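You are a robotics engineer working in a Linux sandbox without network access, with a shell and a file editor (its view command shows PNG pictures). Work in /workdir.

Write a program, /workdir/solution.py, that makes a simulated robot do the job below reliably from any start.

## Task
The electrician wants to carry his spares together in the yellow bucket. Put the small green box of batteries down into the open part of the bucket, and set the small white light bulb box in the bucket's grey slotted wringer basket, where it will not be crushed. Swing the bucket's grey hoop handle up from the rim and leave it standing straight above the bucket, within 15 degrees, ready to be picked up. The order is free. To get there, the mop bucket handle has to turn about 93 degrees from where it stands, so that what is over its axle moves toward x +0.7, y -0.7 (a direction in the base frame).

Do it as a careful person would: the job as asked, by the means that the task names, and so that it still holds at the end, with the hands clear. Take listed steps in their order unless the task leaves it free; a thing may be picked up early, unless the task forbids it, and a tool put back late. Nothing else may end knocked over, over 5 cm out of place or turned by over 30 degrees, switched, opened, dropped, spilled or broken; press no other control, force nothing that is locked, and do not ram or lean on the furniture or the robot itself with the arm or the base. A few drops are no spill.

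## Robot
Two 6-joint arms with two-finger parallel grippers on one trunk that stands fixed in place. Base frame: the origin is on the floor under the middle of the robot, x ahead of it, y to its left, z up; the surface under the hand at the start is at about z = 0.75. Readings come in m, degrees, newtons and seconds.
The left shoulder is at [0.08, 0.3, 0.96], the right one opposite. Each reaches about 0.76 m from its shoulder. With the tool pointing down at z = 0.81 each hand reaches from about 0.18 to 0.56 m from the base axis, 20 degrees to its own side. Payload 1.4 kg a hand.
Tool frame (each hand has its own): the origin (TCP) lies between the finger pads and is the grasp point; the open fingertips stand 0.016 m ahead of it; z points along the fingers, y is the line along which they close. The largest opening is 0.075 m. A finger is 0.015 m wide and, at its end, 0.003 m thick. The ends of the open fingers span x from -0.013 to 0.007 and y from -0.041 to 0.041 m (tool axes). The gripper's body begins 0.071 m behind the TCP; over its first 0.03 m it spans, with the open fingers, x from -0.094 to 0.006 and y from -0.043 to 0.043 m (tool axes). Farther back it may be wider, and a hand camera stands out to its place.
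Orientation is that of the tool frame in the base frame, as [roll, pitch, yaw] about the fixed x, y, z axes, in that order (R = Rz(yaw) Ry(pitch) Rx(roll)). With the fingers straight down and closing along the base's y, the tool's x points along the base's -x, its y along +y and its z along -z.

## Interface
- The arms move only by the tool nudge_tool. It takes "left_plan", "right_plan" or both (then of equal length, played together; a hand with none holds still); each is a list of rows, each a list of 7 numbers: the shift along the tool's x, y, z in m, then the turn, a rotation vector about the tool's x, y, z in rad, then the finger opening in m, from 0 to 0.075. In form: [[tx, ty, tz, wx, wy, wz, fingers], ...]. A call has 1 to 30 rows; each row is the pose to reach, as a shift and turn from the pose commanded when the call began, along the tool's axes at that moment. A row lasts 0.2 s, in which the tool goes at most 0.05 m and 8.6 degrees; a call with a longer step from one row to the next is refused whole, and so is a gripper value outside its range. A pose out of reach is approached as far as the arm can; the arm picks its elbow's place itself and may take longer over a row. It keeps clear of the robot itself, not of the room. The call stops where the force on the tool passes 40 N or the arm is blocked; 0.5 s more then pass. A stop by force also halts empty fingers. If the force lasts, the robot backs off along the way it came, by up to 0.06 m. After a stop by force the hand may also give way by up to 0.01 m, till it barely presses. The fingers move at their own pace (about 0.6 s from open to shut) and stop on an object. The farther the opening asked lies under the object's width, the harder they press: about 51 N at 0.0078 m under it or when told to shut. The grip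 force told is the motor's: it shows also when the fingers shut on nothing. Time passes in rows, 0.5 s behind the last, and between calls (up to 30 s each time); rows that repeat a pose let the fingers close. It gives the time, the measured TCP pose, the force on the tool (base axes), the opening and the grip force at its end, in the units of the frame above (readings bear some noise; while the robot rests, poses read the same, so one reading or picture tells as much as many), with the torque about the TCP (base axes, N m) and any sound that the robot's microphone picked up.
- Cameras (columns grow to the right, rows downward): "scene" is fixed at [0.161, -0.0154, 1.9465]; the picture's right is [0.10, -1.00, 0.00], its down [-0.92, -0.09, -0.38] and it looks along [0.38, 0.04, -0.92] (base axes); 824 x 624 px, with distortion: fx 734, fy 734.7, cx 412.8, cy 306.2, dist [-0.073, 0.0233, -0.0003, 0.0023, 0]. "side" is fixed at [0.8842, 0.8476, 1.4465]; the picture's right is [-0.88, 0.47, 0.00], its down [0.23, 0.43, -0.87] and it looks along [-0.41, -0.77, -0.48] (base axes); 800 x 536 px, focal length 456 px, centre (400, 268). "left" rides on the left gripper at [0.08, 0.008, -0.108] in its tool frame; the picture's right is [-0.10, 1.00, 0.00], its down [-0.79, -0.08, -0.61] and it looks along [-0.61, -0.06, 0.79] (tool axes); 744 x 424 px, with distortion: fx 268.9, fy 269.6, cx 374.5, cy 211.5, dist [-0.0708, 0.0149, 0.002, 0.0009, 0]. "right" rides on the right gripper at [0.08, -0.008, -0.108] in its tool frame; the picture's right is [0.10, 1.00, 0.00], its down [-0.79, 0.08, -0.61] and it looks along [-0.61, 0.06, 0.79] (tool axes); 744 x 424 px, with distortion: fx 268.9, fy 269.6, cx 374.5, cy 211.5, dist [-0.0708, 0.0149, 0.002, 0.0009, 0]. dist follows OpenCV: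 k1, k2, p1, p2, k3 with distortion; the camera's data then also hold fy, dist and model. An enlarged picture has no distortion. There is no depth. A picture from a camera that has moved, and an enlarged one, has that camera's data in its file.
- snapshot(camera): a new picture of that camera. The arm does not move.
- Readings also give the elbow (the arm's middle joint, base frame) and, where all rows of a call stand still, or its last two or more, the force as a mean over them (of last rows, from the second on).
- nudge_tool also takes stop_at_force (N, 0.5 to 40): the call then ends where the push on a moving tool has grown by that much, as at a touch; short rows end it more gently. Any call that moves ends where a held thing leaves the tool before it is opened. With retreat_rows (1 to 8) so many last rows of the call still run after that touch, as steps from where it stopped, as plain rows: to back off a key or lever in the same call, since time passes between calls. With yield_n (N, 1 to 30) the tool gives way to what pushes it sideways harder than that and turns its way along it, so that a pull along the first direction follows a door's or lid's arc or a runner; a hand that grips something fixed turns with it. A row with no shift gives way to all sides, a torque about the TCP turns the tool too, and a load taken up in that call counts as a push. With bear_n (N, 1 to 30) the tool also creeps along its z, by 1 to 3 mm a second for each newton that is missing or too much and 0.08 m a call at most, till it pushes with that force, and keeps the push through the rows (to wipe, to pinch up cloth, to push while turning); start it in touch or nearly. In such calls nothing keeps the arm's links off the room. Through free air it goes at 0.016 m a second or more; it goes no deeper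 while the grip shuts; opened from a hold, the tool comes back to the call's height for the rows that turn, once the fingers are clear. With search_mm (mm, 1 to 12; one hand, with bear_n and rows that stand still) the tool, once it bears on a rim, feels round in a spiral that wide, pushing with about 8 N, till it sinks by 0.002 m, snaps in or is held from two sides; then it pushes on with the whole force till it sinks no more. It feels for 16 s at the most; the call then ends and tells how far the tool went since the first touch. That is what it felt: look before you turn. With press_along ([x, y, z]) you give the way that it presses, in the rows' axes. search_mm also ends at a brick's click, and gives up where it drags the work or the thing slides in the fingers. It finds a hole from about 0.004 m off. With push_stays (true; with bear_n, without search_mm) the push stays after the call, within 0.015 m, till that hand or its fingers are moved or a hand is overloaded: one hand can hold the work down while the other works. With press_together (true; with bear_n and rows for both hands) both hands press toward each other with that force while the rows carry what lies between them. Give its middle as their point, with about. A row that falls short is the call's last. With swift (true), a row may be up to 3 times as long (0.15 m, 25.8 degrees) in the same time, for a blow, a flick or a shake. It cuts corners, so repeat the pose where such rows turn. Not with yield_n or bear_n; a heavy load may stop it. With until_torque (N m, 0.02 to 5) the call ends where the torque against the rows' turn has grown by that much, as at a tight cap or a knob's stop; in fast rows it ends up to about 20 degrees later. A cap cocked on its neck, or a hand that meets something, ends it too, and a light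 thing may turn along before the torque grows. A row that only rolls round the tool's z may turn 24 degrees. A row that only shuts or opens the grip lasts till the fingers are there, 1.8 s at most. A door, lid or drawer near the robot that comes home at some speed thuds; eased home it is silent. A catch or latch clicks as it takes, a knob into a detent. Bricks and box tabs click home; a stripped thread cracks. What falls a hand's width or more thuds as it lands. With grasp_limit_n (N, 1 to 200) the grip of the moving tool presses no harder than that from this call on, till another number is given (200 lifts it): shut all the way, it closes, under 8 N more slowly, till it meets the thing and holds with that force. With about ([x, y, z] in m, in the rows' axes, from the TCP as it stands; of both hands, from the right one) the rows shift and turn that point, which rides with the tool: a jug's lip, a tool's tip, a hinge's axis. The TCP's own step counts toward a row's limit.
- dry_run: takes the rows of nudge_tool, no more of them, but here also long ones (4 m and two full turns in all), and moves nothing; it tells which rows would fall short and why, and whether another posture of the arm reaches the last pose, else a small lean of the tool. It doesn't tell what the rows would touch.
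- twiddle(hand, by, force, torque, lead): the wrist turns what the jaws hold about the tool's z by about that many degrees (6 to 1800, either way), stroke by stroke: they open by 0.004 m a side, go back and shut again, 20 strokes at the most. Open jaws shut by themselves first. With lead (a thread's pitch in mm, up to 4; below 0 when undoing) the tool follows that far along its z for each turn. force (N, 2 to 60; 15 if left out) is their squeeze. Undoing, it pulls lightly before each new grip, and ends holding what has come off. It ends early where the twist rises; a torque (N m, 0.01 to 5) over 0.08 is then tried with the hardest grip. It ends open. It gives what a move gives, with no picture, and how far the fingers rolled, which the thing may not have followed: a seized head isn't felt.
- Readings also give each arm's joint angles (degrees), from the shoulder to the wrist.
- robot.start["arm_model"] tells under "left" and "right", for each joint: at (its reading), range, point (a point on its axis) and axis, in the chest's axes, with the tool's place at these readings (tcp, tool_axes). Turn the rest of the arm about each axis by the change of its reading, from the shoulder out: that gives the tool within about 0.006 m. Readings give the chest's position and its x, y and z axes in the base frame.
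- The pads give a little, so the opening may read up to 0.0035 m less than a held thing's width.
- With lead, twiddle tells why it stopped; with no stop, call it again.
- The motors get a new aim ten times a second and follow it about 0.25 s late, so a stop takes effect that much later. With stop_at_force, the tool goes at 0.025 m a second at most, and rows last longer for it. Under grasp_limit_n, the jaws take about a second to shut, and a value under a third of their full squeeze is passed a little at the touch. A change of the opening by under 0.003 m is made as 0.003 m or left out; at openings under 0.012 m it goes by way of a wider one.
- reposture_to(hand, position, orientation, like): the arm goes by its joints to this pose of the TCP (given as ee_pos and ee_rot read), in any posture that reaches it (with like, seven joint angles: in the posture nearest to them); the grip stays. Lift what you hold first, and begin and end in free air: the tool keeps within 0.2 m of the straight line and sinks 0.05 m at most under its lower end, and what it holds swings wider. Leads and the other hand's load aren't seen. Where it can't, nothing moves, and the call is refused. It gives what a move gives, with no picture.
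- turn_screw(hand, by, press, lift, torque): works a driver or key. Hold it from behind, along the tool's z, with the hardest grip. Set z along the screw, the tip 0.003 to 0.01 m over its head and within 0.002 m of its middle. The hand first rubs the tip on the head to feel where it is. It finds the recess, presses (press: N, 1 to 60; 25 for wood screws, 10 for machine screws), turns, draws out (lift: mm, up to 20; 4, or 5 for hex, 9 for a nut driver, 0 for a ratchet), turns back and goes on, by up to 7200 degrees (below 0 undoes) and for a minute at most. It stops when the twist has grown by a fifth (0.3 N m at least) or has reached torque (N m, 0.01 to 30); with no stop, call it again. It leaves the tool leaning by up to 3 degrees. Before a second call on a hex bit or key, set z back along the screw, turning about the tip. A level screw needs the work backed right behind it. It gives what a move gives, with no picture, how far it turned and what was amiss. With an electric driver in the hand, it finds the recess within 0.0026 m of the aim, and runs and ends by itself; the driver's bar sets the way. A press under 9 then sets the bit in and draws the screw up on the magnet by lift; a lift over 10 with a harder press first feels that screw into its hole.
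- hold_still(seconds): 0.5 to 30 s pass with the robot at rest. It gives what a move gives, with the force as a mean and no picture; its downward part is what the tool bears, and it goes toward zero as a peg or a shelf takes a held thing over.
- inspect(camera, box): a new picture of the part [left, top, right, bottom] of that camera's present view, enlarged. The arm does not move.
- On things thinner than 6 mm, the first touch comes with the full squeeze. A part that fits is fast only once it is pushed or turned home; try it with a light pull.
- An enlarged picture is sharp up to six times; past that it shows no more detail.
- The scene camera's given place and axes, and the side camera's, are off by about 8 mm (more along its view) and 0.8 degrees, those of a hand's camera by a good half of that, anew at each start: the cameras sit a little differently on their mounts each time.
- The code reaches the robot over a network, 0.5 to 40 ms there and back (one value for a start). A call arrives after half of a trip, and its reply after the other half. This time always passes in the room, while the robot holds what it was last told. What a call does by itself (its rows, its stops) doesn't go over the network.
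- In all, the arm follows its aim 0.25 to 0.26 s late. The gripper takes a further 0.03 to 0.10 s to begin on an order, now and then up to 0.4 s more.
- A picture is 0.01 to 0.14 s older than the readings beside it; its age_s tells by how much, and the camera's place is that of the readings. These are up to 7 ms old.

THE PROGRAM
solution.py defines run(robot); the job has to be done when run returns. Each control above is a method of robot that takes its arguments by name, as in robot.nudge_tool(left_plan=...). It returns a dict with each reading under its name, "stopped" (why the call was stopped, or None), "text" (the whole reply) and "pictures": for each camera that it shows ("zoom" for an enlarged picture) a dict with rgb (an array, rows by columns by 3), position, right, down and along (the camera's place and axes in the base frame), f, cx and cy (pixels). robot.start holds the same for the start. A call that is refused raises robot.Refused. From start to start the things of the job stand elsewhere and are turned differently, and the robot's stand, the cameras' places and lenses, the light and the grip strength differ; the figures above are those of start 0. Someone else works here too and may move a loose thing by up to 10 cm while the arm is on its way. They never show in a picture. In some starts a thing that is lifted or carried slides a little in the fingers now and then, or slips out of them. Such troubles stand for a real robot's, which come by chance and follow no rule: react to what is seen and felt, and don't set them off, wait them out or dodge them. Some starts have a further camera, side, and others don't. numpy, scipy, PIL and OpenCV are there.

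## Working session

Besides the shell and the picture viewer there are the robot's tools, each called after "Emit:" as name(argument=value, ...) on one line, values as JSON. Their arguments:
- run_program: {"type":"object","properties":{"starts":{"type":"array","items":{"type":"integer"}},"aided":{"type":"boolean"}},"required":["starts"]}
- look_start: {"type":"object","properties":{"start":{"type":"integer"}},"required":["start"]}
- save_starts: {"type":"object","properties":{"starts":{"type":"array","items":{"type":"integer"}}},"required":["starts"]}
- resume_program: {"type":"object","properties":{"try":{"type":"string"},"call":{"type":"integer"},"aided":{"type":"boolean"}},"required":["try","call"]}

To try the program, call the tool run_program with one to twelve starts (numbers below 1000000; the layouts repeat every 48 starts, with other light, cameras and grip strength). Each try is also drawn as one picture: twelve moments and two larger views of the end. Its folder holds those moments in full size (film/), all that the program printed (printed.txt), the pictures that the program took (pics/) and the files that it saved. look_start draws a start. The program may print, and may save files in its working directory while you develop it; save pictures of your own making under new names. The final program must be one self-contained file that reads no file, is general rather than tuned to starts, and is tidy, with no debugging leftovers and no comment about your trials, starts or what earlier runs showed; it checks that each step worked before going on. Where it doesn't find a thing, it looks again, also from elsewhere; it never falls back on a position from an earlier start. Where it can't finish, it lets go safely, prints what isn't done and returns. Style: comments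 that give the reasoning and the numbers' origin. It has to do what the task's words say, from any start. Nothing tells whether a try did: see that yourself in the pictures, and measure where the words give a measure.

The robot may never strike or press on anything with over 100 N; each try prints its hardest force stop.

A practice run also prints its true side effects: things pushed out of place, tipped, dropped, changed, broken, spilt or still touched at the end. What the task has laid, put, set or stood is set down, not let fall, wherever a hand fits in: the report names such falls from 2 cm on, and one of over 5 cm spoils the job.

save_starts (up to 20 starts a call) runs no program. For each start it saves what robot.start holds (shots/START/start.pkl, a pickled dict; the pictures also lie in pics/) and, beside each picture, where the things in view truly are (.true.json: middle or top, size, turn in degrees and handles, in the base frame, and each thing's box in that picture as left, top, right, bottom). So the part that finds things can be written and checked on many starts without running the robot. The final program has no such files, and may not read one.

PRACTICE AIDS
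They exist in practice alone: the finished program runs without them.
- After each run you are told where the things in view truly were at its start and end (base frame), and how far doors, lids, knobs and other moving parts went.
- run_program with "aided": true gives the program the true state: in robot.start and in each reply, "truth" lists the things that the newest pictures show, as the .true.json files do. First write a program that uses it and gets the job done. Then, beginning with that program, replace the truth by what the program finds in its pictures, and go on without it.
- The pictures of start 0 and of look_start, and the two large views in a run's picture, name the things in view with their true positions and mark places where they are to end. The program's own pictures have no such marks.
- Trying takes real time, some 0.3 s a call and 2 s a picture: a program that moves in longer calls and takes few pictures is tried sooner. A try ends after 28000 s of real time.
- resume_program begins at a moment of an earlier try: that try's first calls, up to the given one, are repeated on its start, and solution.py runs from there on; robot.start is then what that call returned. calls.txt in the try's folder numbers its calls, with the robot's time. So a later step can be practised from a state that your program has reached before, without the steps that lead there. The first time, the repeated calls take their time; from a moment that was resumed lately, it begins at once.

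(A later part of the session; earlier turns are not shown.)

```bash
cd /workdir/dev; cat src/a_base.py src/b_vision.py
```

```text
from itertools import chain, islice, permutations, product

import cv2
import numpy as np
from scipy.linalg import block_diag
from scipy.optimize import minimize
from scipy.spatial import cKDTree
from scipy.spatial.transform import Rotation

# ---------------------------------------------------------------- geometry
# Poses are 4x4 matrices; lengths are in m and angles in degrees.

UP = np.array([0.0, 0.0, 1.0])
TABLE = 0.75  # height of the table top, as the task gives it
OPEN = 0.075  # the gripper's largest opening


def pose(position=(0, 0, 0), rotation=np.eye(3)):
    out = np.eye(4)
    out[:3, :3], out[:3, 3] = rotation, position
    return out


def shift(x=0.0, y=0.0, z=0.0):
    return pose((x, y, z))


def turn(axis, degrees):
    """A turn about an axis; an array of angles gives an array of turns."""
    i, j = {"x": (1, 2), "y": (2, 0), "z": (0, 1)}[axis]
    c, s = np.cos(np.radians(degrees)), np.sin(np.radians(degrees))
    out = np.eye(4) + np.zeros(np.shape(degrees) + (4, 4))
    out[..., i, i], out[..., i, j], out[..., j, i], out[..., j, j] = c, -s, s, c
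    return out


def nudged(step):
    """The pose of a shift (m) and a rotation vector (rad)."""
    return pose(step[:3], Rotation.from_rotvec(step[3:]).as_matrix())


def step_of(a):
    return np.r_[a[:3, 3], Rotation.from_matrix(a[:3, :3]).as_rotvec()]


def inverse(a):
    return pose(-a[:3, :3].T @ a[:3, 3], a[:3, :3].T)


def apply(a, points):
    """Points moved by a pose, or by each of an array of poses."""
    return np.asarray(points) @ np.swapaxes(a[..., :3, :3], -1, -2) + (a[:3, 3] if a.ndim == 2 else a[..., None, :3, 3])


def unit(v):
    return v / (np.linalg.norm(v, axis=-1, keepdims=True) + 1e-12)


def heading(v):
    return np.degrees(np.arctan2(v[1], v[0]))


def wrap(degrees, period=360):
    return (degrees + period / 2) % period - period / 2


def standing(place):
    """The pose of a thing at place = (x, y, yaw); its z is the base frame's."""
    return shift(place[0], place[1]) @ turn("z", place[2])


def pointing(position, azimuth, tilt, roll=0.0):
    """A tool pose whose fingers lean by tilt from straight down toward azimuth.

    With no roll they close horizontally, and the hand's camera is on their lower side.
    """
    return pose(position) @ turn("z", azimuth) @ turn("y", 180 - tilt) @ turn("z", roll)


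def apart(a, b):
    """The distance and the angle between two poses."""
    cosine = ((a[:3, :3] * b[:3, :3]).sum() - 1) / 2
    return np.linalg.norm(a[:3, 3] - b[:3, 3]), np.degrees(np.arccos(np.clip(cosine, -1, 1)))


def ramp(x, low, high):
    return np.clip((x - low) / (high - low), 0, 1)


def cheapest(options):
    """The second of the pair (cost, thing) whose cost is least, or None."""
    return min(options, key=lambda option: option[0], default=(0, None))[1]

# ---------------------------------------------------------------- pictures

def sample(image, uv):
    """The image's values at the points uv, interpolated."""
    flat = np.asarray(uv, np.float32).reshape(-1, 2)
    # cv2.remap takes maps of limited size only, so fold the list into rows.
    folded = np.resize(flat, (len(flat) // 1000 + 1, 1000, 2))
    out = cv2.remap(image, folded, None, cv2.INTER_LINEAR, borderMode=cv2.BORDER_REPLICATE)
    return out.reshape(-1, *image.shape[2:])[:len(flat)].reshape(*np.shape(uv)[:-1], *image.shape[2:])


def yellowness(colour):
    """About 0.3 on the bucket and under 0.15 on wood; a ratio, so that shade does not change it."""
    r, g, b = np.moveaxis(colour, -1, 0)
    return (np.minimum(r, g) - b - 0.5 * np.abs(g - 0.8 * r)) / (r + g + 10)


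class Edges:
    """Edge points of a picture with their normals, searchable by place and direction."""
    BINS = 16

    def __init__(self, uv, normal, size):
        self.uv, self.normal, self.size, self.fields = uv, normal, size, None

    def distance(self, uv, normal):
        """Pixels from each of uv to the nearest edge that faces about the same way."""
        height, width = self.size
        if self.fields is None:
            self.fields = np.empty((self.BINS, height, width), np.float32)
            for k in range(self.BINS):
                angle = 2 * np.pi * k / self.BINS
                col, row = self.uv[self.normal @ [np.cos(angle), np.sin(angle)] > 0.94].round().astype(int).T
                free = np.ones(self.size, np.uint8)
                free[row, col] = 0
                self.fields[k] = np.minimum(cv2.distanceTransform(free, cv2.DIST_L2, 3), 99)
        k = np.round(np.arctan2(normal[..., 1], normal[..., 0]) / (2 * np.pi) * self.BINS).astype(int) % self.BINS
        col, row = np.moveaxis(uv.round().astype(int), -1, 0)
        return self.fields[k, row.clip(0, height - 1), col.clip(0, width - 1)]

    def offset(self, uv, normal, reach):
        """Pixels along each normal to the nearest like edge; 99 where there is none within reach."""
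        if not len(self.uv) or not len(uv):
            return np.full(len(uv), 99.0)
        weight = 2.2 * reach  # so that a normal which is 26 degrees off is out of reach
        tree = cKDTree(np.hstack([self.uv, weight * self.normal]), balanced_tree=False)
        far, k = tree.query(np.hstack([uv, weight * normal]))
        return np.where(far < reach, ((self.uv[k] - uv) * normal).sum(1), 99.0)


def told_pose(data):
    axes = np.array([data["right"], data["down"], data["along"]], float).T
    return pose(data["position"], Rotation.from_matrix(axes).as_matrix())


class Picture:
    """One camera picture: its lens and its edges. camera(unknowns) is the pose that it was taken from."""

    def __init__(self, data, camera=None, fixed=False):
        self.camera, self.fixed = camera, fixed
        self.colour = cv2.GaussianBlur(np.asarray(data["rgb"], np.float32), (0, 0), 1.0)
        self.size = self.colour.shape[:2]
        self.focal = np.array([data["f"], data.get("fy") or data["f"]])
        self.centre = np.array([data["cx"], data["cy"]])
        self.dist = np.zeros(5) if data.get("dist") is None else np.array(data["dist"], float)
        self.hidden = np.zeros(self.size, np.uint8)
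        uv, normal = self.find_edges()
        self.plain = Edges(np.vstack([uv, uv]), np.vstack([normal, -normal]), self.size)
        # Yellow edges have their normals pointing out of the yellow.
        back, front = (yellowness(sample(self.colour, uv + d * normal)) for d in (-3, 3))
        keep = (np.maximum(back, front) > 0.17) & (np.minimum(back, front) < 0.21) & (np.abs(back - front) > 0.06)
        self.yellow = Edges(uv[keep], (normal * np.sign(back - front)[:, None])[keep], self.size)

    def find_edges(self):
        """Ridges of the colour gradient, placed between pixels by a parabola."""
        gx, gy = (cv2.Sobel(self.colour, cv2.CV_32F, k, 1 - k, scale=1 / 8) for k in (1, 0))
        xx, yy, xy = (gx * gx).sum(2), (gy * gy).sum(2), (gx * gy).sum(2)
        strength = np.sqrt((xx + yy + np.hypot(xx - yy, 2 * xy)) / 2)
        # Most of a picture is flat, so the median gradient is its grain.
        row, col = np.nonzero(strength[3:-3, 3:-3] > max(1.5, 2 * np.median(strength)))
        row, col = row + 3, col + 3
        angle = 0.5 * np.arctan2(2 * xy[row, col], xx[row, col] - yy[row, col])
        uv, normal = np.stack([col, row], 1).astype(float), np.stack([np.cos(angle), np.sin(angle)], 1)
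        low, mid, high = sample(strength, uv - normal), strength[row, col], sample(strength, uv + normal)
        k = (mid > low) & (mid >= high)
        return uv[k] + normal[k] * (0.5 * (low - high)[k] / (low + high - 2 * mid)[k])[:, None], normal[k]

    def distort(self, xy):
        k1, k2, p1, p2, k3 = self.dist
        x, y = xy[..., 0], xy[..., 1]
        r = x * x + y * y
        gain = 1 + r * (k1 + r * (k2 + r * k3))
        return np.stack([x * gain + 2 * p1 * x * y + p2 * (r + 2 * x * x),
                         y * gain + 2 * p2 * x * y + p1 * (r + 2 * y * y)], -1)

    def project(self, points):
        """Pixels of points in the camera's frame."""
        xy = points[..., :2] / np.maximum(points[..., 2:], 0.005)
        return self.distort(xy.clip(-3, 3)) * self.focal + self.centre

    def rays(self, uv):
        """Directions in the camera's frame of the pixels uv."""
        xy = seen = (np.asarray(uv) - self.centre) / self.focal
        for _ in range(10):
            xy = xy + seen - self.distort(xy)
        return np.concatenate([xy, np.ones_like(xy[..., :1])], -1)

    def hide(self, points):
        """Marks what lies within these points of the camera's frame as covered."""
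        cv2.fillConvexPoly(self.hidden, cv2.convexHull(self.project(points).astype(np.int32)), 1)

    def shows(self, uv):
        height, width = self.size
        col, row = np.moveaxis(uv.round().astype(int), -1, 0)
        inside = (col > 4) & (col < width - 5) & (row > 4) & (row < height - 5)
        return inside & (self.hidden[row.clip(0, height - 1), col.clip(0, width - 1)] == 0)


# ---------------------------------------------------------------- shapes

YELLOW, GREY, BAND = 1, 2, 3  # labels of faces: an outline runs where the label changes


def grid_faces(grid):
    return np.stack([grid[:-1, :-1], grid[:-1, 1:], grid[1:, 1:], grid[1:, :-1]], 2).reshape(-1, 4, 3)


def patch(corners, n=6):
    """A four-cornered patch as n by n faces."""
    a, b, c, d = np.asarray(corners, float)
    s, t = np.meshgrid(*[np.linspace(0, 1, n + 1)] * 2)
    s, t = s[..., None], t[..., None]
    return grid_faces((1 - t) * (a + s * (b - a)) + t * (d + s * (c - d)))


def cuboid(low, high, n=6):
    """The six sides of a box, each as n by n faces."""
    corners = np.array([[x, y, z] for x in (low[0], high[0]) for y in (low[1], high[1]) for z in (low[2], high[2])])
    sides = ((0, 1, 3, 2), (4, 5, 7, 6), (0, 1, 5, 4), (2, 3, 7, 6), (0, 2, 6, 4), (1, 3, 7, 5))
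    return [patch(corners[list(side)], n) for side in sides]


def swept(profile, centre=0.0, arc=360, n=48):
    """A profile of (half length, half width, height) swept round an oval."""
    a, b, z = np.asarray(profile, float).T[..., None]
    t = np.radians(np.linspace(0, arc, n + 1))
    return grid_faces(np.stack([centre + a * np.cos(t), b * np.sin(t), z + 0 * t], -1))


class Shape:
    """A rigid thing as small labelled faces, of which it tells the outline that a camera sees."""

    def __init__(self, parts):
        self.faces = np.concatenate([faces for faces, _ in parts])
        self.labels = np.concatenate([np.full(len(faces), label) for faces, label in parts])
        start, end = self.faces.reshape(-1, 3), np.roll(self.faces, -1, 1).reshape(-1, 3)
        keys = np.column_stack([((start + end) / 2 + 1e-7).round(5), self.labels.repeat(4)])
        _, self.first, self.shared = np.unique(keys, axis=0, return_index=True, return_inverse=True)
        self.start, self.end = start[self.first], end[self.first]

    def draw(self, picture, view):
        """Which face each pixel shows (-1 for none), painted from far to near, and how far each face is."""
        points = apply(view, self.faces)
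        corners = (16 * picture.project(points)).round().astype(np.int32)
        far = np.linalg.norm(points.mean(1), axis=1)
        image = np.full(picture.size, -1, np.int32)
        order = np.argsort(-far)
        for k in order[points[order, :, 2].min(1) > 0.005]:
            cv2.fillConvexPoly(image, corners[k], int(k), cv2.LINE_8, 4)
        return image, far

    def outline(self, picture, view):
        """Points of the visible outline, their normals in the picture, and which of them bound yellow."""
        image, far = self.draw(picture, view)
        corners = picture.project(apply(view, self.faces))
        along = np.roll(corners, -1, 1) - corners
        outward = unit(along[..., ::-1] * [1, -1])
        outward *= np.sign((outward * (corners + along / 2 - corners.mean(1, keepdims=True))).sum(2, keepdims=True))
        # The faces at an edge lie on both sides of it within a surface, and on one side at an outline.
        normal = np.zeros((len(self.first), 2))
        np.add.at(normal, self.shared.ravel(), outward.reshape(-1, 2))
        length = np.linalg.norm(along, axis=2).ravel()[self.first].clip(0, 150)
        length *= (np.linalg.norm(normal, axis=1) > 0.5) & (apply(view, self.start)[:, 2] > 0.02)
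        # One point every 4 pixels along those edges.
        at = np.interp(np.arange(2, length.sum() - 1, 4), np.r_[0, length.cumsum()], np.arange(len(length) + 1))
        edge = at.astype(int)
        points = self.start[edge] + (self.end - self.start)[edge] * (at % 1)[:, None]
        uv = picture.project(apply(view, points))
        keep = picture.shows(uv)
        points, uv, face, normal = points[keep], uv[keep], self.first[edge[keep]] // 4, unit(normal[edge[keep]])
        inner, outer = (image[tuple((uv + d * normal).round().astype(int).T[::-1])] for d in (-1.5, 2.5))
        own, beyond = self.labels[face], np.where(outer < 0, 0, self.labels[outer])
        keep = ((inner >= 0) & (self.labels[inner] == own) & (far[inner] > far[face] - 0.06) & (beyond != own)
                & ((outer < 0) | (far[outer] > far[face] - 0.005)))
        normal[beyond == YELLOW] *= -1
        return points[keep], normal[keep], ((own == YELLOW) | (beyond == YELLOW))[keep]


def search(shape, picture, view, spread, rng):
    """The step of a shape's pose, of covariance spread, that lays its outline best on the edges.

    Random poses are drawn, and drawn again round the best of them, with an ever sharper measure.
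    """
    points, normal, yellow = shape.outline(picture, view)
    if len(points) < 10:
        return np.zeros(6)
    k = rng.permutation(len(points))[:130]
    points, normal, yellow = points[k], normal[k], yellow[k]
    # Colour makes a yellow edge far less likely to be mistaken than a plain one.
    weights = np.where(yellow, 3.0, 1.0) / np.where(yellow, 3.0, 1.0).sum()
    values, vectors = np.linalg.eigh(spread)
    root = vectors * np.sqrt(values.clip(0))
    draws = rng.normal(size=(3000, 6))
    for blur, scatter in ((7, 0.4), (5, 0.25), (3.5, 0.14), (2.5, 0.07), (2, 0)):
        steps = draws @ root.T
        moved = points @ Rotation.from_rotvec(steps[:, 3:]).as_matrix().transpose(0, 2, 1) + steps[:, None, :3]
        uv = picture.project(apply(view, moved))
        far = np.empty(uv.shape[:2])
        for edges, k in ((picture.yellow, yellow), (picture.plain, ~yellow)):
            if k.any():
                far[:, k] = edges.distance(uv[:, k], normal[k])
        merit = 1 / (1 + (far / blur) ** 2) @ weights - 0.003 * (draws ** 2).sum(1)
        best = draws[np.argsort(-merit)[:40]]
        draws = np.vstack([best, best.repeat(25, 0) + scatter * rng.normal(size=(1000, 6))])
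    return root @ best[0]


def derivative(view_of, x):
    """How a shape's pose steps, in its own frame, with each of the unknowns x."""
    back = inverse(view_of(x))
    return np.stack([step_of(back @ view_of(x + 1e-5 * e)) for e in np.eye(len(x))], 1) / 1e-5


def offsets(picture, uv, normal, yellow, reach):
    out = np.empty(len(uv))
    for edges, k in ((picture.yellow, yellow), (picture.plain, ~yellow)):
        out[k] = edges.offset(uv[k], normal[k], reach)
    return out


def fit(shape, picture, view_of, mean, cov, tries=2, wanted=0.0):
    """Fits unknowns x, on which the shape's pose view_of(x) before the camera depends, to the edges.

    mean and cov are what is known of x beforehand. Returns the share of the outline that
    then lies within 1.5 pixels of an edge, and the new mean and cov. The best of so many
    tries counts, and up to six more are made while its share is less than wanted.
    """
    rng = np.random.default_rng(0)
    start = derivative(view_of, mean)
    spread = start @ cov @ start.T
    prior = np.linalg.inv(cov)
    best = 0.0, mean, cov
    for made in range(tries + 6):
        if made >= tries and best[0] >= wanted:
            break
        step = search(shape, picture, view_of(mean), spread, rng)
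        x = mean + cov @ start.T @ np.linalg.solve(spread + 1e-10 * np.eye(6), step)
        for k, reach in enumerate((8, 8, 6, 4, 4, 3, 3, 3)):
            view = view_of(x)
            if k % 2 == 0:
                points, normal, yellow = shape.outline(picture, view)
                slope = derivative(view_of, x)
            if len(points) < 20:
                break
            uv = picture.project(apply(view, points))
            off = offsets(picture, uv, normal, yellow, reach)
            jac = np.stack([((picture.project(apply(view @ nudged(1e-5 * e), points)) - uv) * normal).sum(1)
                            for e in np.eye(6)], 1) @ slope / 1e-5
            # Neighbouring points err together: count the outline as 60 measures of reach / 4 pixels.
            weight = 60 / max(len(off), 60) / (reach / 4) ** 2 / (1 + (2.5 * off / reach) ** 2) ** 2 * (off < 99)
            information = jac.T @ (jac * weight[:, None]) + prior
            x = x + np.linalg.solve(information, jac.T @ (weight * off) - prior @ (x - mean))
        else:
            share = np.mean(np.abs(off) < 1.5)
            if share > best[0]:
                best = share, x, np.linalg.inv(information)
    return best
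```

```bash
cd /workdir/dev; cat src/c_models.py src/d_boxes.py src/e_body.py
```

```text
# ---------------------------------------------------------------- the bucket
# Its frame has x toward the open part and y toward the side where the hoop lies; its heights are
# the base frame's. Its measures come from fitting this model to pictures taken from all round.

LIP = np.array([0.1853, 0.1358, 1.0122])  # half length, half width and height of the lip's middle
HOOP = np.array([0.1959, 0.1437, 0.996])  # half length and radius of the hoop's middle line, height of its axle
HOOP_SECTION = (0.008, 0.0035)  # half its width and half its thickness
HOOP_AT_REST = 93.0  # degrees from upright toward +y, as the task gives it
BASKET = -0.065  # x of the basket's axis
BASKET_FLOOR, BUCKET_FLOOR = 0.907, 0.754


def hoop_frame(angle):
    """The hoop's frame in the bucket's: x along the axle, y to the hoop's top."""
    return shift(z=HOOP[2]) @ turn("x", 90 - angle)


def section(a, b, z, w, h, c=0.0015):
    """A ring's profile round (a, b, z): a rectangle of half sizes w and h whose corners are cut by c."""
    corners = ((w, c - h), (w, h - c), (w - c, h), (c - w, h), (-w, h - c), (-w, c - h), (c - w, -h), (w - c, -h))
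    return [(a + i, b + i, z + j) for i, j in corners + corners[:1]]


def hoop_faces():
    return swept(section(*HOOP[:2], 0, *HOOP_SECTION), arc=180, n=40)


def bucket_shape(hoop):
    foot, top = (0.1573, 0.1153, TABLE), (0.1746, 0.1333, 1.01)
    wall = swept(np.vstack([np.linspace((0, 0, TABLE), foot, 4)[:-1], np.linspace(foot, top, 12), LIP]))
    lip = swept(section(*LIP, 0.0033, 0.0058), n=72)
    cone = np.linspace((0.0632, 0.0632, BASKET_FLOOR), (0.1046, 0.1046, 1.035), 7)
    basket = swept(np.vstack([(0, 0, BASKET_FLOOR), cone]), BASKET, n=40)
    rim = swept(section(0.1079, 0.1079, 1.0393, 0.004, 0.0028), BASKET)
    clips = [cuboid((x0, y0, 1.0173), (x1, y1, 1.0383), 3) for x0, y0, x1, y1 in (
        (-0.0892, 0.108, -0.0408, 0.1317), (-0.0892, -0.1317, -0.0408, -0.108), (-0.1932, -0.0242, -0.174, 0.0242))]
    return Shape([(wall, YELLOW), (lip, YELLOW), (basket, GREY), (rim, GREY),
                  (np.concatenate(sum(clips, [])), GREY), (apply(hoop_frame(hoop), hoop_faces()), BAND)])


def grey(colour):
    r, _, b = np.moveaxis(np.log(colour + 6), -1, 0)
    return ramp(r - b, 0.35, 0.2) * ramp(b, 3.6, 4.0)


def hoop_angle(picture, view):
    """The angle at which the hoop of a bucket at pose view before the camera shows as a grey band between edges."""
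    band = Shape([(hoop_faces(), BAND)])
    t = np.radians(np.arange(15, 166, 3))
    middle = np.stack([HOOP[0] * np.cos(t), HOOP[1] * np.sin(t), 0 * t], 1)

    def merit(angle):
        at = view @ hoop_frame(angle)
        points, normal, _ = band.outline(picture, at)
        far = picture.plain.distance(picture.project(apply(at, points)), normal)
        tint = grey(sample(picture.colour, picture.project(apply(at, middle)))).mean()
        return (1 / (1 + (far / 2) ** 2)).sum() / (len(far) + 20) * (0.5 + tint)

    return max(np.arange(-HOOP_AT_REST, HOOP_AT_REST + 1, 1.5), key=merit)


def bucket_guess(picture, camera):
    """A rough place of the bucket in a picture from above: where its lip and basket explain the colours."""
    t = np.radians(np.arange(0, 360, 10))
    ring = lambda a, b, z, centre=0.0: np.stack([centre + a * np.cos(t), b * np.sin(t), z + 0 * t], 1)
    open_part = np.array([(u, v, 1.01) for u in (0.08, 0.11, 0.14) for v in (-0.06, -0.03, 0, 0.03, 0.06)])
    wanted = [(open_part, 1.0), (ring(0.183, 0.133, 1.015)[np.cos(t) > 0], 1.0),
              (ring(0.1, 0.1, 1.04, BASKET), -1.0), (ring(0.06, 0.06, 1.04, BASKET), -0.5), (ring(0.2, 0.15, 1.0), -0.3)]
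    points = np.vstack([p for p, _ in wanted])
    weights = np.concatenate([np.full(len(p), w / len(p)) for p, w in wanted])
    yellow = cv2.GaussianBlur(ramp(yellowness(picture.colour), 0.15, 0.22), (0, 0), 2)
    basket = cv2.GaussianBlur(grey(picture.colour), (0, 0), 2)
    grid = np.mgrid[0.2:0.9:0.015, -0.5:0.5:0.015].reshape(2, -1).T
    found = []
    for yaw in range(0, 360, 10):
        world = apply(turn("z", yaw), points) + np.insert(grid, 2, 0, 1)[:, None]
        uv = picture.project(apply(inverse(camera), world))
        merit = sample(yellow, uv) @ weights + sample(basket, uv) @ (-weights * (weights < -0.01))
        found.append((merit.max(), np.r_[grid[merit.argmax()], yaw]))
    return max(found, key=lambda item: item[0])[1]


def beyond_oval(x, y, a, b):
    """About how far (x, y) lies outside the oval of half axes a and b."""
    size = np.hypot(x / a, y / b) + 1e-9
    return (size - 1) * size / (np.hypot(x / a ** 2, y / b ** 2) + 1e-9)


def beyond_corner(a, b):
    """The signed distance from a corner, given the distances a and b beyond its two faces."""
    return np.hypot(a.clip(0), b.clip(0)) + np.minimum(np.maximum(a, b), 0)


def bucket_gap(points, hoop, inside=False):
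    """How far points in the bucket's frame are from its wall, basket and hoop.

    With inside, all but the open part and the air above counts as solid.
    """
    x, y, z = np.moveaxis(points, -1, 0)
    rise = z.clip(TABLE, 1.018) - TABLE
    wall = beyond_oval(x, y, 0.1543 + 0.0664 * rise, 0.1123 + 0.0692 * rise)  # from its inner face
    cone = np.hypot(x - BASKET, y) - np.interp(z, (BASKET_FLOOR, 1.025, 1.04), (0.065, 0.103, 0.112))
    if inside:
        return np.minimum(beyond_corner(-wall, z - 1.018), beyond_corner(cone, np.maximum(z - 1.042, 0.903 - z)))
    thick = np.interp(z, (0.99, 1.005), (0.004, 0.014))
    _, out, across = np.moveaxis(apply(inverse(hoop_frame(hoop)), points), -1, 0)
    band = np.maximum(np.abs(beyond_oval(x, out, *HOOP[:2])) - HOOP_SECTION[0], -out)
    return np.minimum.reduce([beyond_corner(np.maximum(-wall, wall - thick), z - 1.018),
                              beyond_corner(np.maximum(cone, -cone - 0.007), np.maximum(z - 1.042, 0.903 - z)),
                              beyond_corner(band, np.abs(across) - HOOP_SECTION[1])])


# ---------------------------------------------------------------- the two boxes

def green(colour):
    r, g, b = np.moveaxis(np.log(colour + 6), -1, 0)
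    return ramp(g - r, -0.02, 0.1) * ramp(g - b, 0.15, 0.3)


def blue(colour):
    r, _, b = np.moveaxis(np.log(colour + 6), -1, 0)
    return ramp(b - r, 0.0, 0.25)


def pale(colour):
    """White card, also in the warm shade: brighter than the floor and less brown than the table."""
    r, _, b = np.moveaxis(np.log(colour + 6), -1, 0)
    return ramp(b, 3.3, 3.9) * ramp(r - b, 0.6, 0.25) * ramp(r - b, -0.2, 0.0)


class Box:
    """A carton: a cuboid round its own middle, with a main colour and perhaps a blue band under its top.

    It is taken with the tool leaning by one of tilts, best by tilt, and held with force N. Each of the
    holds, best first, tells how far the TCP is from the box's near end and from its top.
    """

    def __init__(self, name, size, colour, band, weight, force, tilt, tilts, holds):
        self.name, self.size, self.colour, self.band = name, np.array(size), colour, band
        self.weight, self.force, self.tilt, self.tilts, self.holds = weight, force, tilt, tilts, holds
        # The ways it may rest, with their odds: it may have fallen over, but more likely it stands.
        rests = [(1.0, np.eye(4)), (0.85, turn("x", 90))] + [(0.85, turn("y", -90))] * (not band)
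        self.rests = [(odds, shift(z=np.abs(rest[2, :3]) @ self.size / 2) @ rest) for odds, rest in rests]
        self.normals = np.vstack([np.eye(3), -np.eye(3)])
        sides = [(i, j) for i in range(6) for j in range(i) if (i - j) % 3]
        steps = np.linspace(-0.82, 0.82, 8)[:, None]
        # Points along the twelve edges, with the two sides that meet there.
        self.sides = np.repeat(sides, 8, 0)
        along = np.cross(self.normals[self.sides[:, 0]], self.normals[self.sides[:, 1]])
        self.along, self.points = along, (self.normals[self.sides].sum(1) + along * np.tile(steps, (12, 1))) * self.size / 2
        # Nine spots on each side, and three on the band of each upright side.
        grid = np.array([(a, b) for a in (-0.6, 0, 0.6) for b in (-0.6, 0, 0.6)])
        self.spots = np.vstack([np.insert(grid, k % 3, self.normals[k].sum(), 1) for k in range(6)]) * self.size / 2
        self.spot_side = np.arange(6).repeat(9)
        self.on_band = (self.spot_side % 3 != 2) & (self.spots[:, 2] > 0.01) & band
        self.spots[self.on_band, 2] = self.size[2] / 2 - 0.005

    def seen(self, picture, views):
        """For many poses: how squarely each side is seen, and the edge points' pixels, normals and weights."""
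        turned, middle = views[:, :3, :3].transpose(0, 2, 1), views[:, None, :3, 3]
        facing = -(self.normals @ turned * unit(self.normals * self.size / 2 @ turned + middle)).sum(2)
        uv, ahead = (picture.project((self.points + d * self.along) @ turned + middle) for d in (0, 0.004))
        normal = unit(ahead - uv)[..., ::-1] * [1, -1]
        length = np.linalg.norm(ahead - uv, axis=2) * np.abs(self.along @ self.size)
        pair = facing[:, self.sides]
        # An edge between two visible sides shows only by shading, so it counts less than the outline.
        weight = length * (pair.max(2) > 0) * np.where(pair.min(2) > 0, 0.4, 1.0)
        return facing, uv, normal, weight

    def outline(self, picture, view):
        _, uv, normal, weight = (a[0] for a in self.seen(picture, view[None]))
        keep = (weight > 0.15 * weight.max()) & picture.shows(uv)
        return self.points[keep], normal[keep], np.zeros(keep.sum(), bool)

    def likeness(self, picture, views, blur):
        """From 0 to 1, how well the picture shows the box at each of the poses."""
        facing, uv, normal, weight = self.seen(picture, views)
        shown = picture.shows(uv)
        weight = weight / weight.sum(1, keepdims=True).clip(1e-9)
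        near = lambda at: 1 / (1 + (picture.plain.distance(at, normal) / blur) ** 2)
        # Print and slots have edges everywhere: an edge counts less when there are more just outside it.
        outward = normal * np.sign((normal * (uv - uv.mean(1, keepdims=True))).sum(2, keepdims=True))
        outside = uv + (2.5 * blur + 2) * outward
        edges = (weight * np.where(shown, near(uv) * (1 - 0.5 * near(outside)), 0.35)).sum(1)
        spots = picture.project(self.spots @ views[:, :3, :3].transpose(0, 2, 1) + views[:, None, :3, 3])
        colours, area = sample(picture.colour, spots), facing[:, self.spot_side].clip(0) * picture.shows(spots)
        inside = (self.colour(colours) * area * ~self.on_band).sum(1) / ((area * ~self.on_band).sum(1) + 0.5)
        around = (weight * self.colour(sample(picture.colour, outside))).sum(1)
        band = (blue(colours) * area * self.on_band).sum(1) / ((area * self.on_band).sum(1) + 0.5)
        return edges * (0.3 + 0.7 * ramp(inside, 0, 0.6)) * (1 - 0.4 * around) * (1 + 0.3 * band)

    def candidates(self, picture, camera, near, radius, floor=TABLE):
        """The likeliest poses of the box on a floor within radius of the point near, as (likeness, pose)."""
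        found = []
        for odds, rest in self.rests:
            found += [(odds * likeness, at)
                      for likeness, at in self.resting(picture, camera, near, radius, shift(z=floor) @ rest)]
            if found and max(likeness for likeness, _ in found) > SURE:
                break
        return sorted(found, key=lambda item: -item[0])

    def resting(self, picture, camera, near, radius, rest):
        """The likeliest poses that come from the pose rest by sliding and turning: from a grid, then refined."""
        base, rng = inverse(camera), np.random.default_rng(0)

        def poses(places):
            out = turn("z", places[:, 2])
            out[:, :2, 3] = places[:, :2]
            return out @ rest

        grid = near[:2] + np.mgrid[-radius:radius:0.008, -radius:radius:0.008].reshape(2, -1).T
        middles = apply(base, np.insert(grid, 2, rest[2, 3], 1))
        uv = picture.project(middles)
        tint = cv2.blur(self.colour(picture.colour), (7, 7))
        keep = picture.shows(uv) & (middles[:, 2] > 0.05) & (np.linalg.norm(grid - near[:2], axis=1) < radius)
        keep &= sample(tint, uv) > 0.15
        if not keep.any():
            return []
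        pixel = np.median(np.linalg.norm(middles[keep], axis=1)) / picture.focal[0]
        period = 180 if not self.band else 90 if rest[2, 2] > 0.5 else 360
        places = np.array([(x, y, yaw) for x, y in grid[keep] for yaw in range(0, period, 15)])
        merit = np.concatenate([self.likeness(picture, base @ poses(part), max(2, 0.004 / pixel))
                                for part in np.array_split(places, len(places) // 2000 + 1)])
        found = []
        for _ in range(8):
            if merit.max() <= 0:
                break
            best = places[merit.argmax()]
            alike = np.abs(wrap(places[:, 2] - best[2], period)) < 40
            merit[alike & (np.linalg.norm(places[:, :2] - best[:2], axis=1) < 0.02)] = 0
            for scatter in (1.0, 0.5, 0.2):
                trials = np.vstack([best, best + scatter * rng.normal(size=(150, 3)) * [0.004, 0.004, 6]])
                likeness = self.likeness(picture, base @ poses(trials), max(1.2, 0.002 / pixel))
                best = trials[likeness.argmax()]
            found.append((likeness.max(), standing(best) @ rest))
        return found

    def close_up(self, picture, camera, believed, floor=TABLE):
        """The box's pose in a hand's picture, at or near the believed one, or None.

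        Its height is left free, since the camera's is a little off.
        """
        spread = np.diag([0.006, 0.006, 0.004, 0.01, 0.01, 0.08]) ** 2

        def fitted(at):
            place, rest = pose(at[:3, 3]), pose(rotation=at[:3, :3])
            _, step, _ = fit(self, picture, lambda x: inverse(camera) @ place @ nudged(x) @ rest, np.zeros(6), spread)
            at = place @ nudged(step) @ rest
            return self.likeness(picture, (inverse(camera) @ at)[None], 2.0)[0], at

        fits = [fitted(believed)]
        if fits[0][0] < SURE:  # someone may have moved it by 0.1 m
            fits += [fitted(at) for _, at in self.candidates(picture, camera, believed[:3, 3], 0.12, floor)[:3]]
        return cheapest((-likeness, at) for likeness, at in fits if likeness > LIKE)

    def in_hand(self, picture, mount, believed):
        """The held box's pose in the tool frame: between the pads it may have slid, and turned a little."""
        spread = np.diag([0.005, 0.001, 0.005, 0.015, 0.035, 0.015]) ** 2
        _, step, _ = fit(self, picture, lambda x: inverse(mount) @ nudged(x) @ believed, np.zeros(6), spread, 3)
        poses = np.array([believed, nudged(step) @ believed])
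        before, after = self.likeness(picture, inverse(mount) @ poses, 2.0)
        return poses[int(after > max(before, LIKE))]

    def settled(self, at):
        """The pose to which the box falls back, on its lower end, when it is let go at a leaning pose."""
        k = np.abs(at[2, :3]).argmax()
        axis = at[:3, k] * np.sign(at[2, k])
        righted = Rotation.align_vectors([UP], [axis])[0].as_matrix()
        return pose(at[:3, 3] + (UP - axis) * self.size[k] / 2, righted @ at[:3, :3])

    def surface(self, at, margin=0.0):
        return apply(at, block(-self.size / 2 - margin, self.size / 2 + margin, 0.03))


LIKE, SURE = 0.42, 0.65  # the boxes reach a likeness of 0.45 to 0.8, other things seldom 0.4 and never 0.55
# The battery box is taken flat and near its end, so that it is reached far out and hangs steeply under the hand in the
# bucket. Flatter than 66 degrees, the hand's camera would meet the table. Its weight is what the arm's sag shows.
BATTERY = Box("battery box", (0.08, 0.04, 0.06), green, band=False, weight=3.5, force=20, tilt=60, tilts=range(50, 71, 2),
              holds=((0.012, 0.026), (0.012, 0.018), (0.018, 0.018), (0.014, 0.010)))
# The bulb box is light and must not be crushed. At this tilt the arm can stand it upright in the basket.
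BULB = Box("bulb box", (0.05, 0.05, 0.1), pale, band=True, weight=0.4, force=10, tilt=36, tilts=range(0, 67, 4),
           holds=((0.018, 0.018), (0.018, 0.010), (0.010, 0.012)))


# ---------------------------------------------------------------- the arm's build
# Joints q are the six that move, from the shoulder out; side is +1 for the left arm and -1 for
# the right. Lengths and ranges are those of robot.start["arm_model"].

UPPER_ARM, FOREARM, WRIST, HAND = 0.264, (-0.06, 0, 0.245), 0.0739, (0.044, 0, 0.1665)
# The ranges less a few degrees. The elbow is straight at 14 degrees, where the arm cannot be steered,
# and from 164 degrees on the hand may meet the upper arm.
LOW, HIGH = np.array([-80, -85, 22, -86, 5, -115]), np.array([80, 115, 165, 86, 175, 115])


def shoulder(side):
    return np.array([0.06, 0.3 * side, 0.96])


def links(q, side):
    """The frames of the forearm's end, the wrist and the tool, for joints q or an array of them."""
    q = np.moveaxis(q, -1, 0)
    forearm = (pose(shoulder(side)) @ turn("z", -side * q[0]) @ shift(x=0.02) @ turn("y", q[1])
               @ shift(z=UPPER_ARM) @ turn("y", q[2]) @ pose(FOREARM))
    wrist = forearm @ turn("y", q[3]) @ shift(z=WRIST)
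    return forearm, wrist, wrist @ turn("x", side * (90 - q[4])) @ turn("z", -side * q[5]) @ pose(HAND)


def forward(q, side):
    return links(q, side)[2]


def joints_for(tool, side):
    """The joints that give a tool pose; if it is too far, those of the straight arm."""
    wrist = apply(tool, np.negative(HAND)) - shoulder(side)
    swing = heading(wrist)
    m = (turn("z", -swing) @ tool)[:3, :3]
    pitch = np.arctan2(m[0, 2], m[2, 2]) % (2 * np.pi)
    out, up = np.hypot(*wrist[:2]) - 0.02 - WRIST * np.sin(pitch), wrist[2] - WRIST * np.cos(pitch)
    lower = np.linalg.norm(FOREARM)
    bend = np.arccos(np.clip((out ** 2 + up ** 2 - UPPER_ARM ** 2 - lower ** 2) / (2 * UPPER_ARM * lower), -1, 1))
    q2 = np.arctan2(out, up) - np.arctan2(lower * np.sin(bend), UPPER_ARM + lower * np.cos(bend))
    q3 = bend - np.arctan2(FOREARM[0], FOREARM[2])
    return np.degrees([-side * np.radians(swing), q2, q3, pitch - q2 - q3,
                       np.pi / 2 + side * np.arcsin(m[1, 2].clip(-1, 1)), -side * np.arctan2(m[1, 0], m[1, 1])])


def leeway(q):
    """Degrees from the nearest end of a joint's range; below zero if out of reach."""
    return np.minimum(q - LOW, HIGH - q).min(-1)


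def within_range(q):
    """Joints in their ranges. If the elbow has to bend more, its neighbours keep the hand's way and lean."""
    short = max(0, LOW[2] - q[2])
    return np.clip(q + short * np.array([0, -0.49, 1, -0.51, 0, 0]), LOW, HIGH)


def block(low, high, spacing):
    """Points on the surface of a box."""
    axes = [np.linspace(a, b, int(np.ceil((b - a) / spacing)) + 1) for a, b in zip(low, high)]
    points = np.array(list(product(*axes)))
    return points[((points == points.min(0)) | (points == points.max(0))).any(1)]


def tube(radius, low, high):
    """Points on a tube along z."""
    t = np.radians(np.arange(0, 360, 36))
    heights = np.linspace(low, high, int((high - low) / 0.02) + 1)
    return np.vstack([np.stack([radius * np.cos(t), radius * np.sin(t), z + 0 * t], 1) for z in heights])


# The task gives the fingertips and the gripper's plate; the rest is measured from pictures of the arm.
FINGER = np.array([(x, thick, z) for z, back, thick in ((0.016, -0.013, 0.003), (-0.018, -0.044, 0.009),
                                                        (-0.057, -0.094, 0.024)) for x in (back, 0.007)])
PALM = np.vstack([block((-0.094, -0.044, -0.09), (0.006, 0.044, -0.071), 0.03),
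                  block((-0.094, -0.015, -0.115), (-0.07, 0.015, -0.1), 0.05),
                  tube(0.029, -0.197, -0.09) + [-0.044, 0, 0]])
CAMERA = np.vstack([apply(shift(0.0885, 0.008, -0.119) @ turn("y", -37.7), block([-0.011] * 3, [0.011] * 3, 0.03)),
                    block((0, 0, -0.128), (0.075, 0.009, -0.12), 0.015)])
MOTORS = np.vstack([apply(turn("y", 90), tube(0.029, -0.088, -0.03)),
                    block((-0.088, -0.016, -0.045), (-0.03, 0.016, -0.044), 0.05),
                    apply(shift(z=-WRIST) @ turn("x", 90), tube(0.034, -0.045, 0.045))])
SLEEVE = block((-0.01, -0.03, -0.18), (0.028, 0.03, -0.03), 0.03)


def hand_points(side, opening):
    """Points on the hand in the tool frame; with no opening given, without the fingers."""
    fingers = [] if opening is None else [(FINGER + [0, opening / 2, 0]) * [1, sign, 1] for sign in (-1, 1)]
    return np.vstack([PALM, CAMERA * [1, side, 1], *fingers])


def body(q, side, hand):
    """Where the forearm, the wrist and the points hand of the tool frame are at joints q."""
    return np.concatenate([apply(frame, points) for frame, points in zip(links(q, side), (SLEEVE, MOTORS, hand))], -2)


def own_gap(points, side):
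    """How far points are from the shoulder's motor and the beam under it, as dry_run maps them."""
    x, y, z = np.moveaxis(points - shoulder(side), -1, 0)
    return np.minimum(np.sqrt(x ** 2 + y ** 2 + z.clip(0) ** 2) - 0.075, beyond_corner(x - 0.075, z + 0.06))


def told_mount(side):
    """A hand camera's pose in its tool frame, as the task gives it."""
    along = unit(np.array([-0.6092, -0.06 * side, 0.7908]))
    down = unit(np.cross(along, [-0.098 * side, 0.995, 0]))
    return pose((0.08, 0.008 * side, -0.108), np.stack([np.cross(down, along), down, along], 1))


class Fingers:
    """The outline of the open fingers as their own camera sees it: a target to calibrate that camera."""
    # Chains of corners, measured from many hand pictures: (x, distance outside the pad, z) in the
    # tool frame. The first chains belong to the finger away from the camera's side, the others to the near one.
    FAR = ([(.0058, .003, .016), (.0062, .0075, -.0121), (.0066, .0246, -.054), (.0067, .0246, -.0618)],
           [(.004, 0, .016), (-.0076, 0, .015), (-.0454, 0, -.0397)],
           [(.0006, -.0017, -.0711), (-.0009, -.0326, -.0703)])
    NEAR = ([(.0051, .0031, .016), (.006, .0073, -.0114), (.0053, .0237, -.0491), (.0039, .0249, -.0651)],
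            [(-.0078, 0, .0158), (-.0411, 0, -.0378)],
            [(.0069, -.032, -.064), (.0069, -.013, -.0641)])

    def __init__(self, side):
        chains = [(np.array(corners) + [0, OPEN / 2, 0]) * [1, sign * side, 1]
                  for sign, group in ((-1, self.FAR), (1, self.NEAR)) for corners in group]
        start, along = np.vstack([c[:-1] for c in chains]), np.vstack([np.diff(c, axis=0) for c in chains])
        self.along = along.repeat(8, 0)
        self.points = start.repeat(8, 0) + self.along * np.tile(np.linspace(0.12, 0.88, 8), len(start))[:, None]

    def outline(self, picture, view):
        here, ahead = (picture.project(apply(view, self.points + d * self.along)) for d in (0, 0.01))
        return self.points, unit(ahead - here)[:, ::-1] * [1, -1], np.zeros(len(here), bool)


def calibrated_mount(picture, side):
    """The camera's true pose in its tool frame, from a picture of the open fingers."""
    told = told_mount(side)
    spread = np.diag([0.003, 0.003, 0.006, 0.005, 0.005, 0.005]) ** 2  # a good half of the fixed cameras' error
    share, step, _ = fit(Fingers(side), picture, lambda x: inverse(told @ nudged(x)), np.zeros(6), spread, tries=3)
    return told @ nudged(step) if share > 0.5 else told


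def hide_hand(picture, mount, opening):
    """Marks the part of a hand's picture that its own fingers and palm cover."""
    finger = np.array([(.009, -.002, .019), (.009, .006, .019), (.009, .028, -.05), (.009, .028, -.075),
                       (-.012, -.002, .019), (-.09, -.002, -.06), (.009, -.002, -.075)]) + [0, opening / 2, 0]
    palm = [(.009, -.06, -.06), (.009, .06, -.06), (.02, .06, -.11), (.02, -.06, -.11)]
    for part in (finger, finger * [1, -1, 1], palm):
        picture.hide(apply(inverse(mount), part))
```

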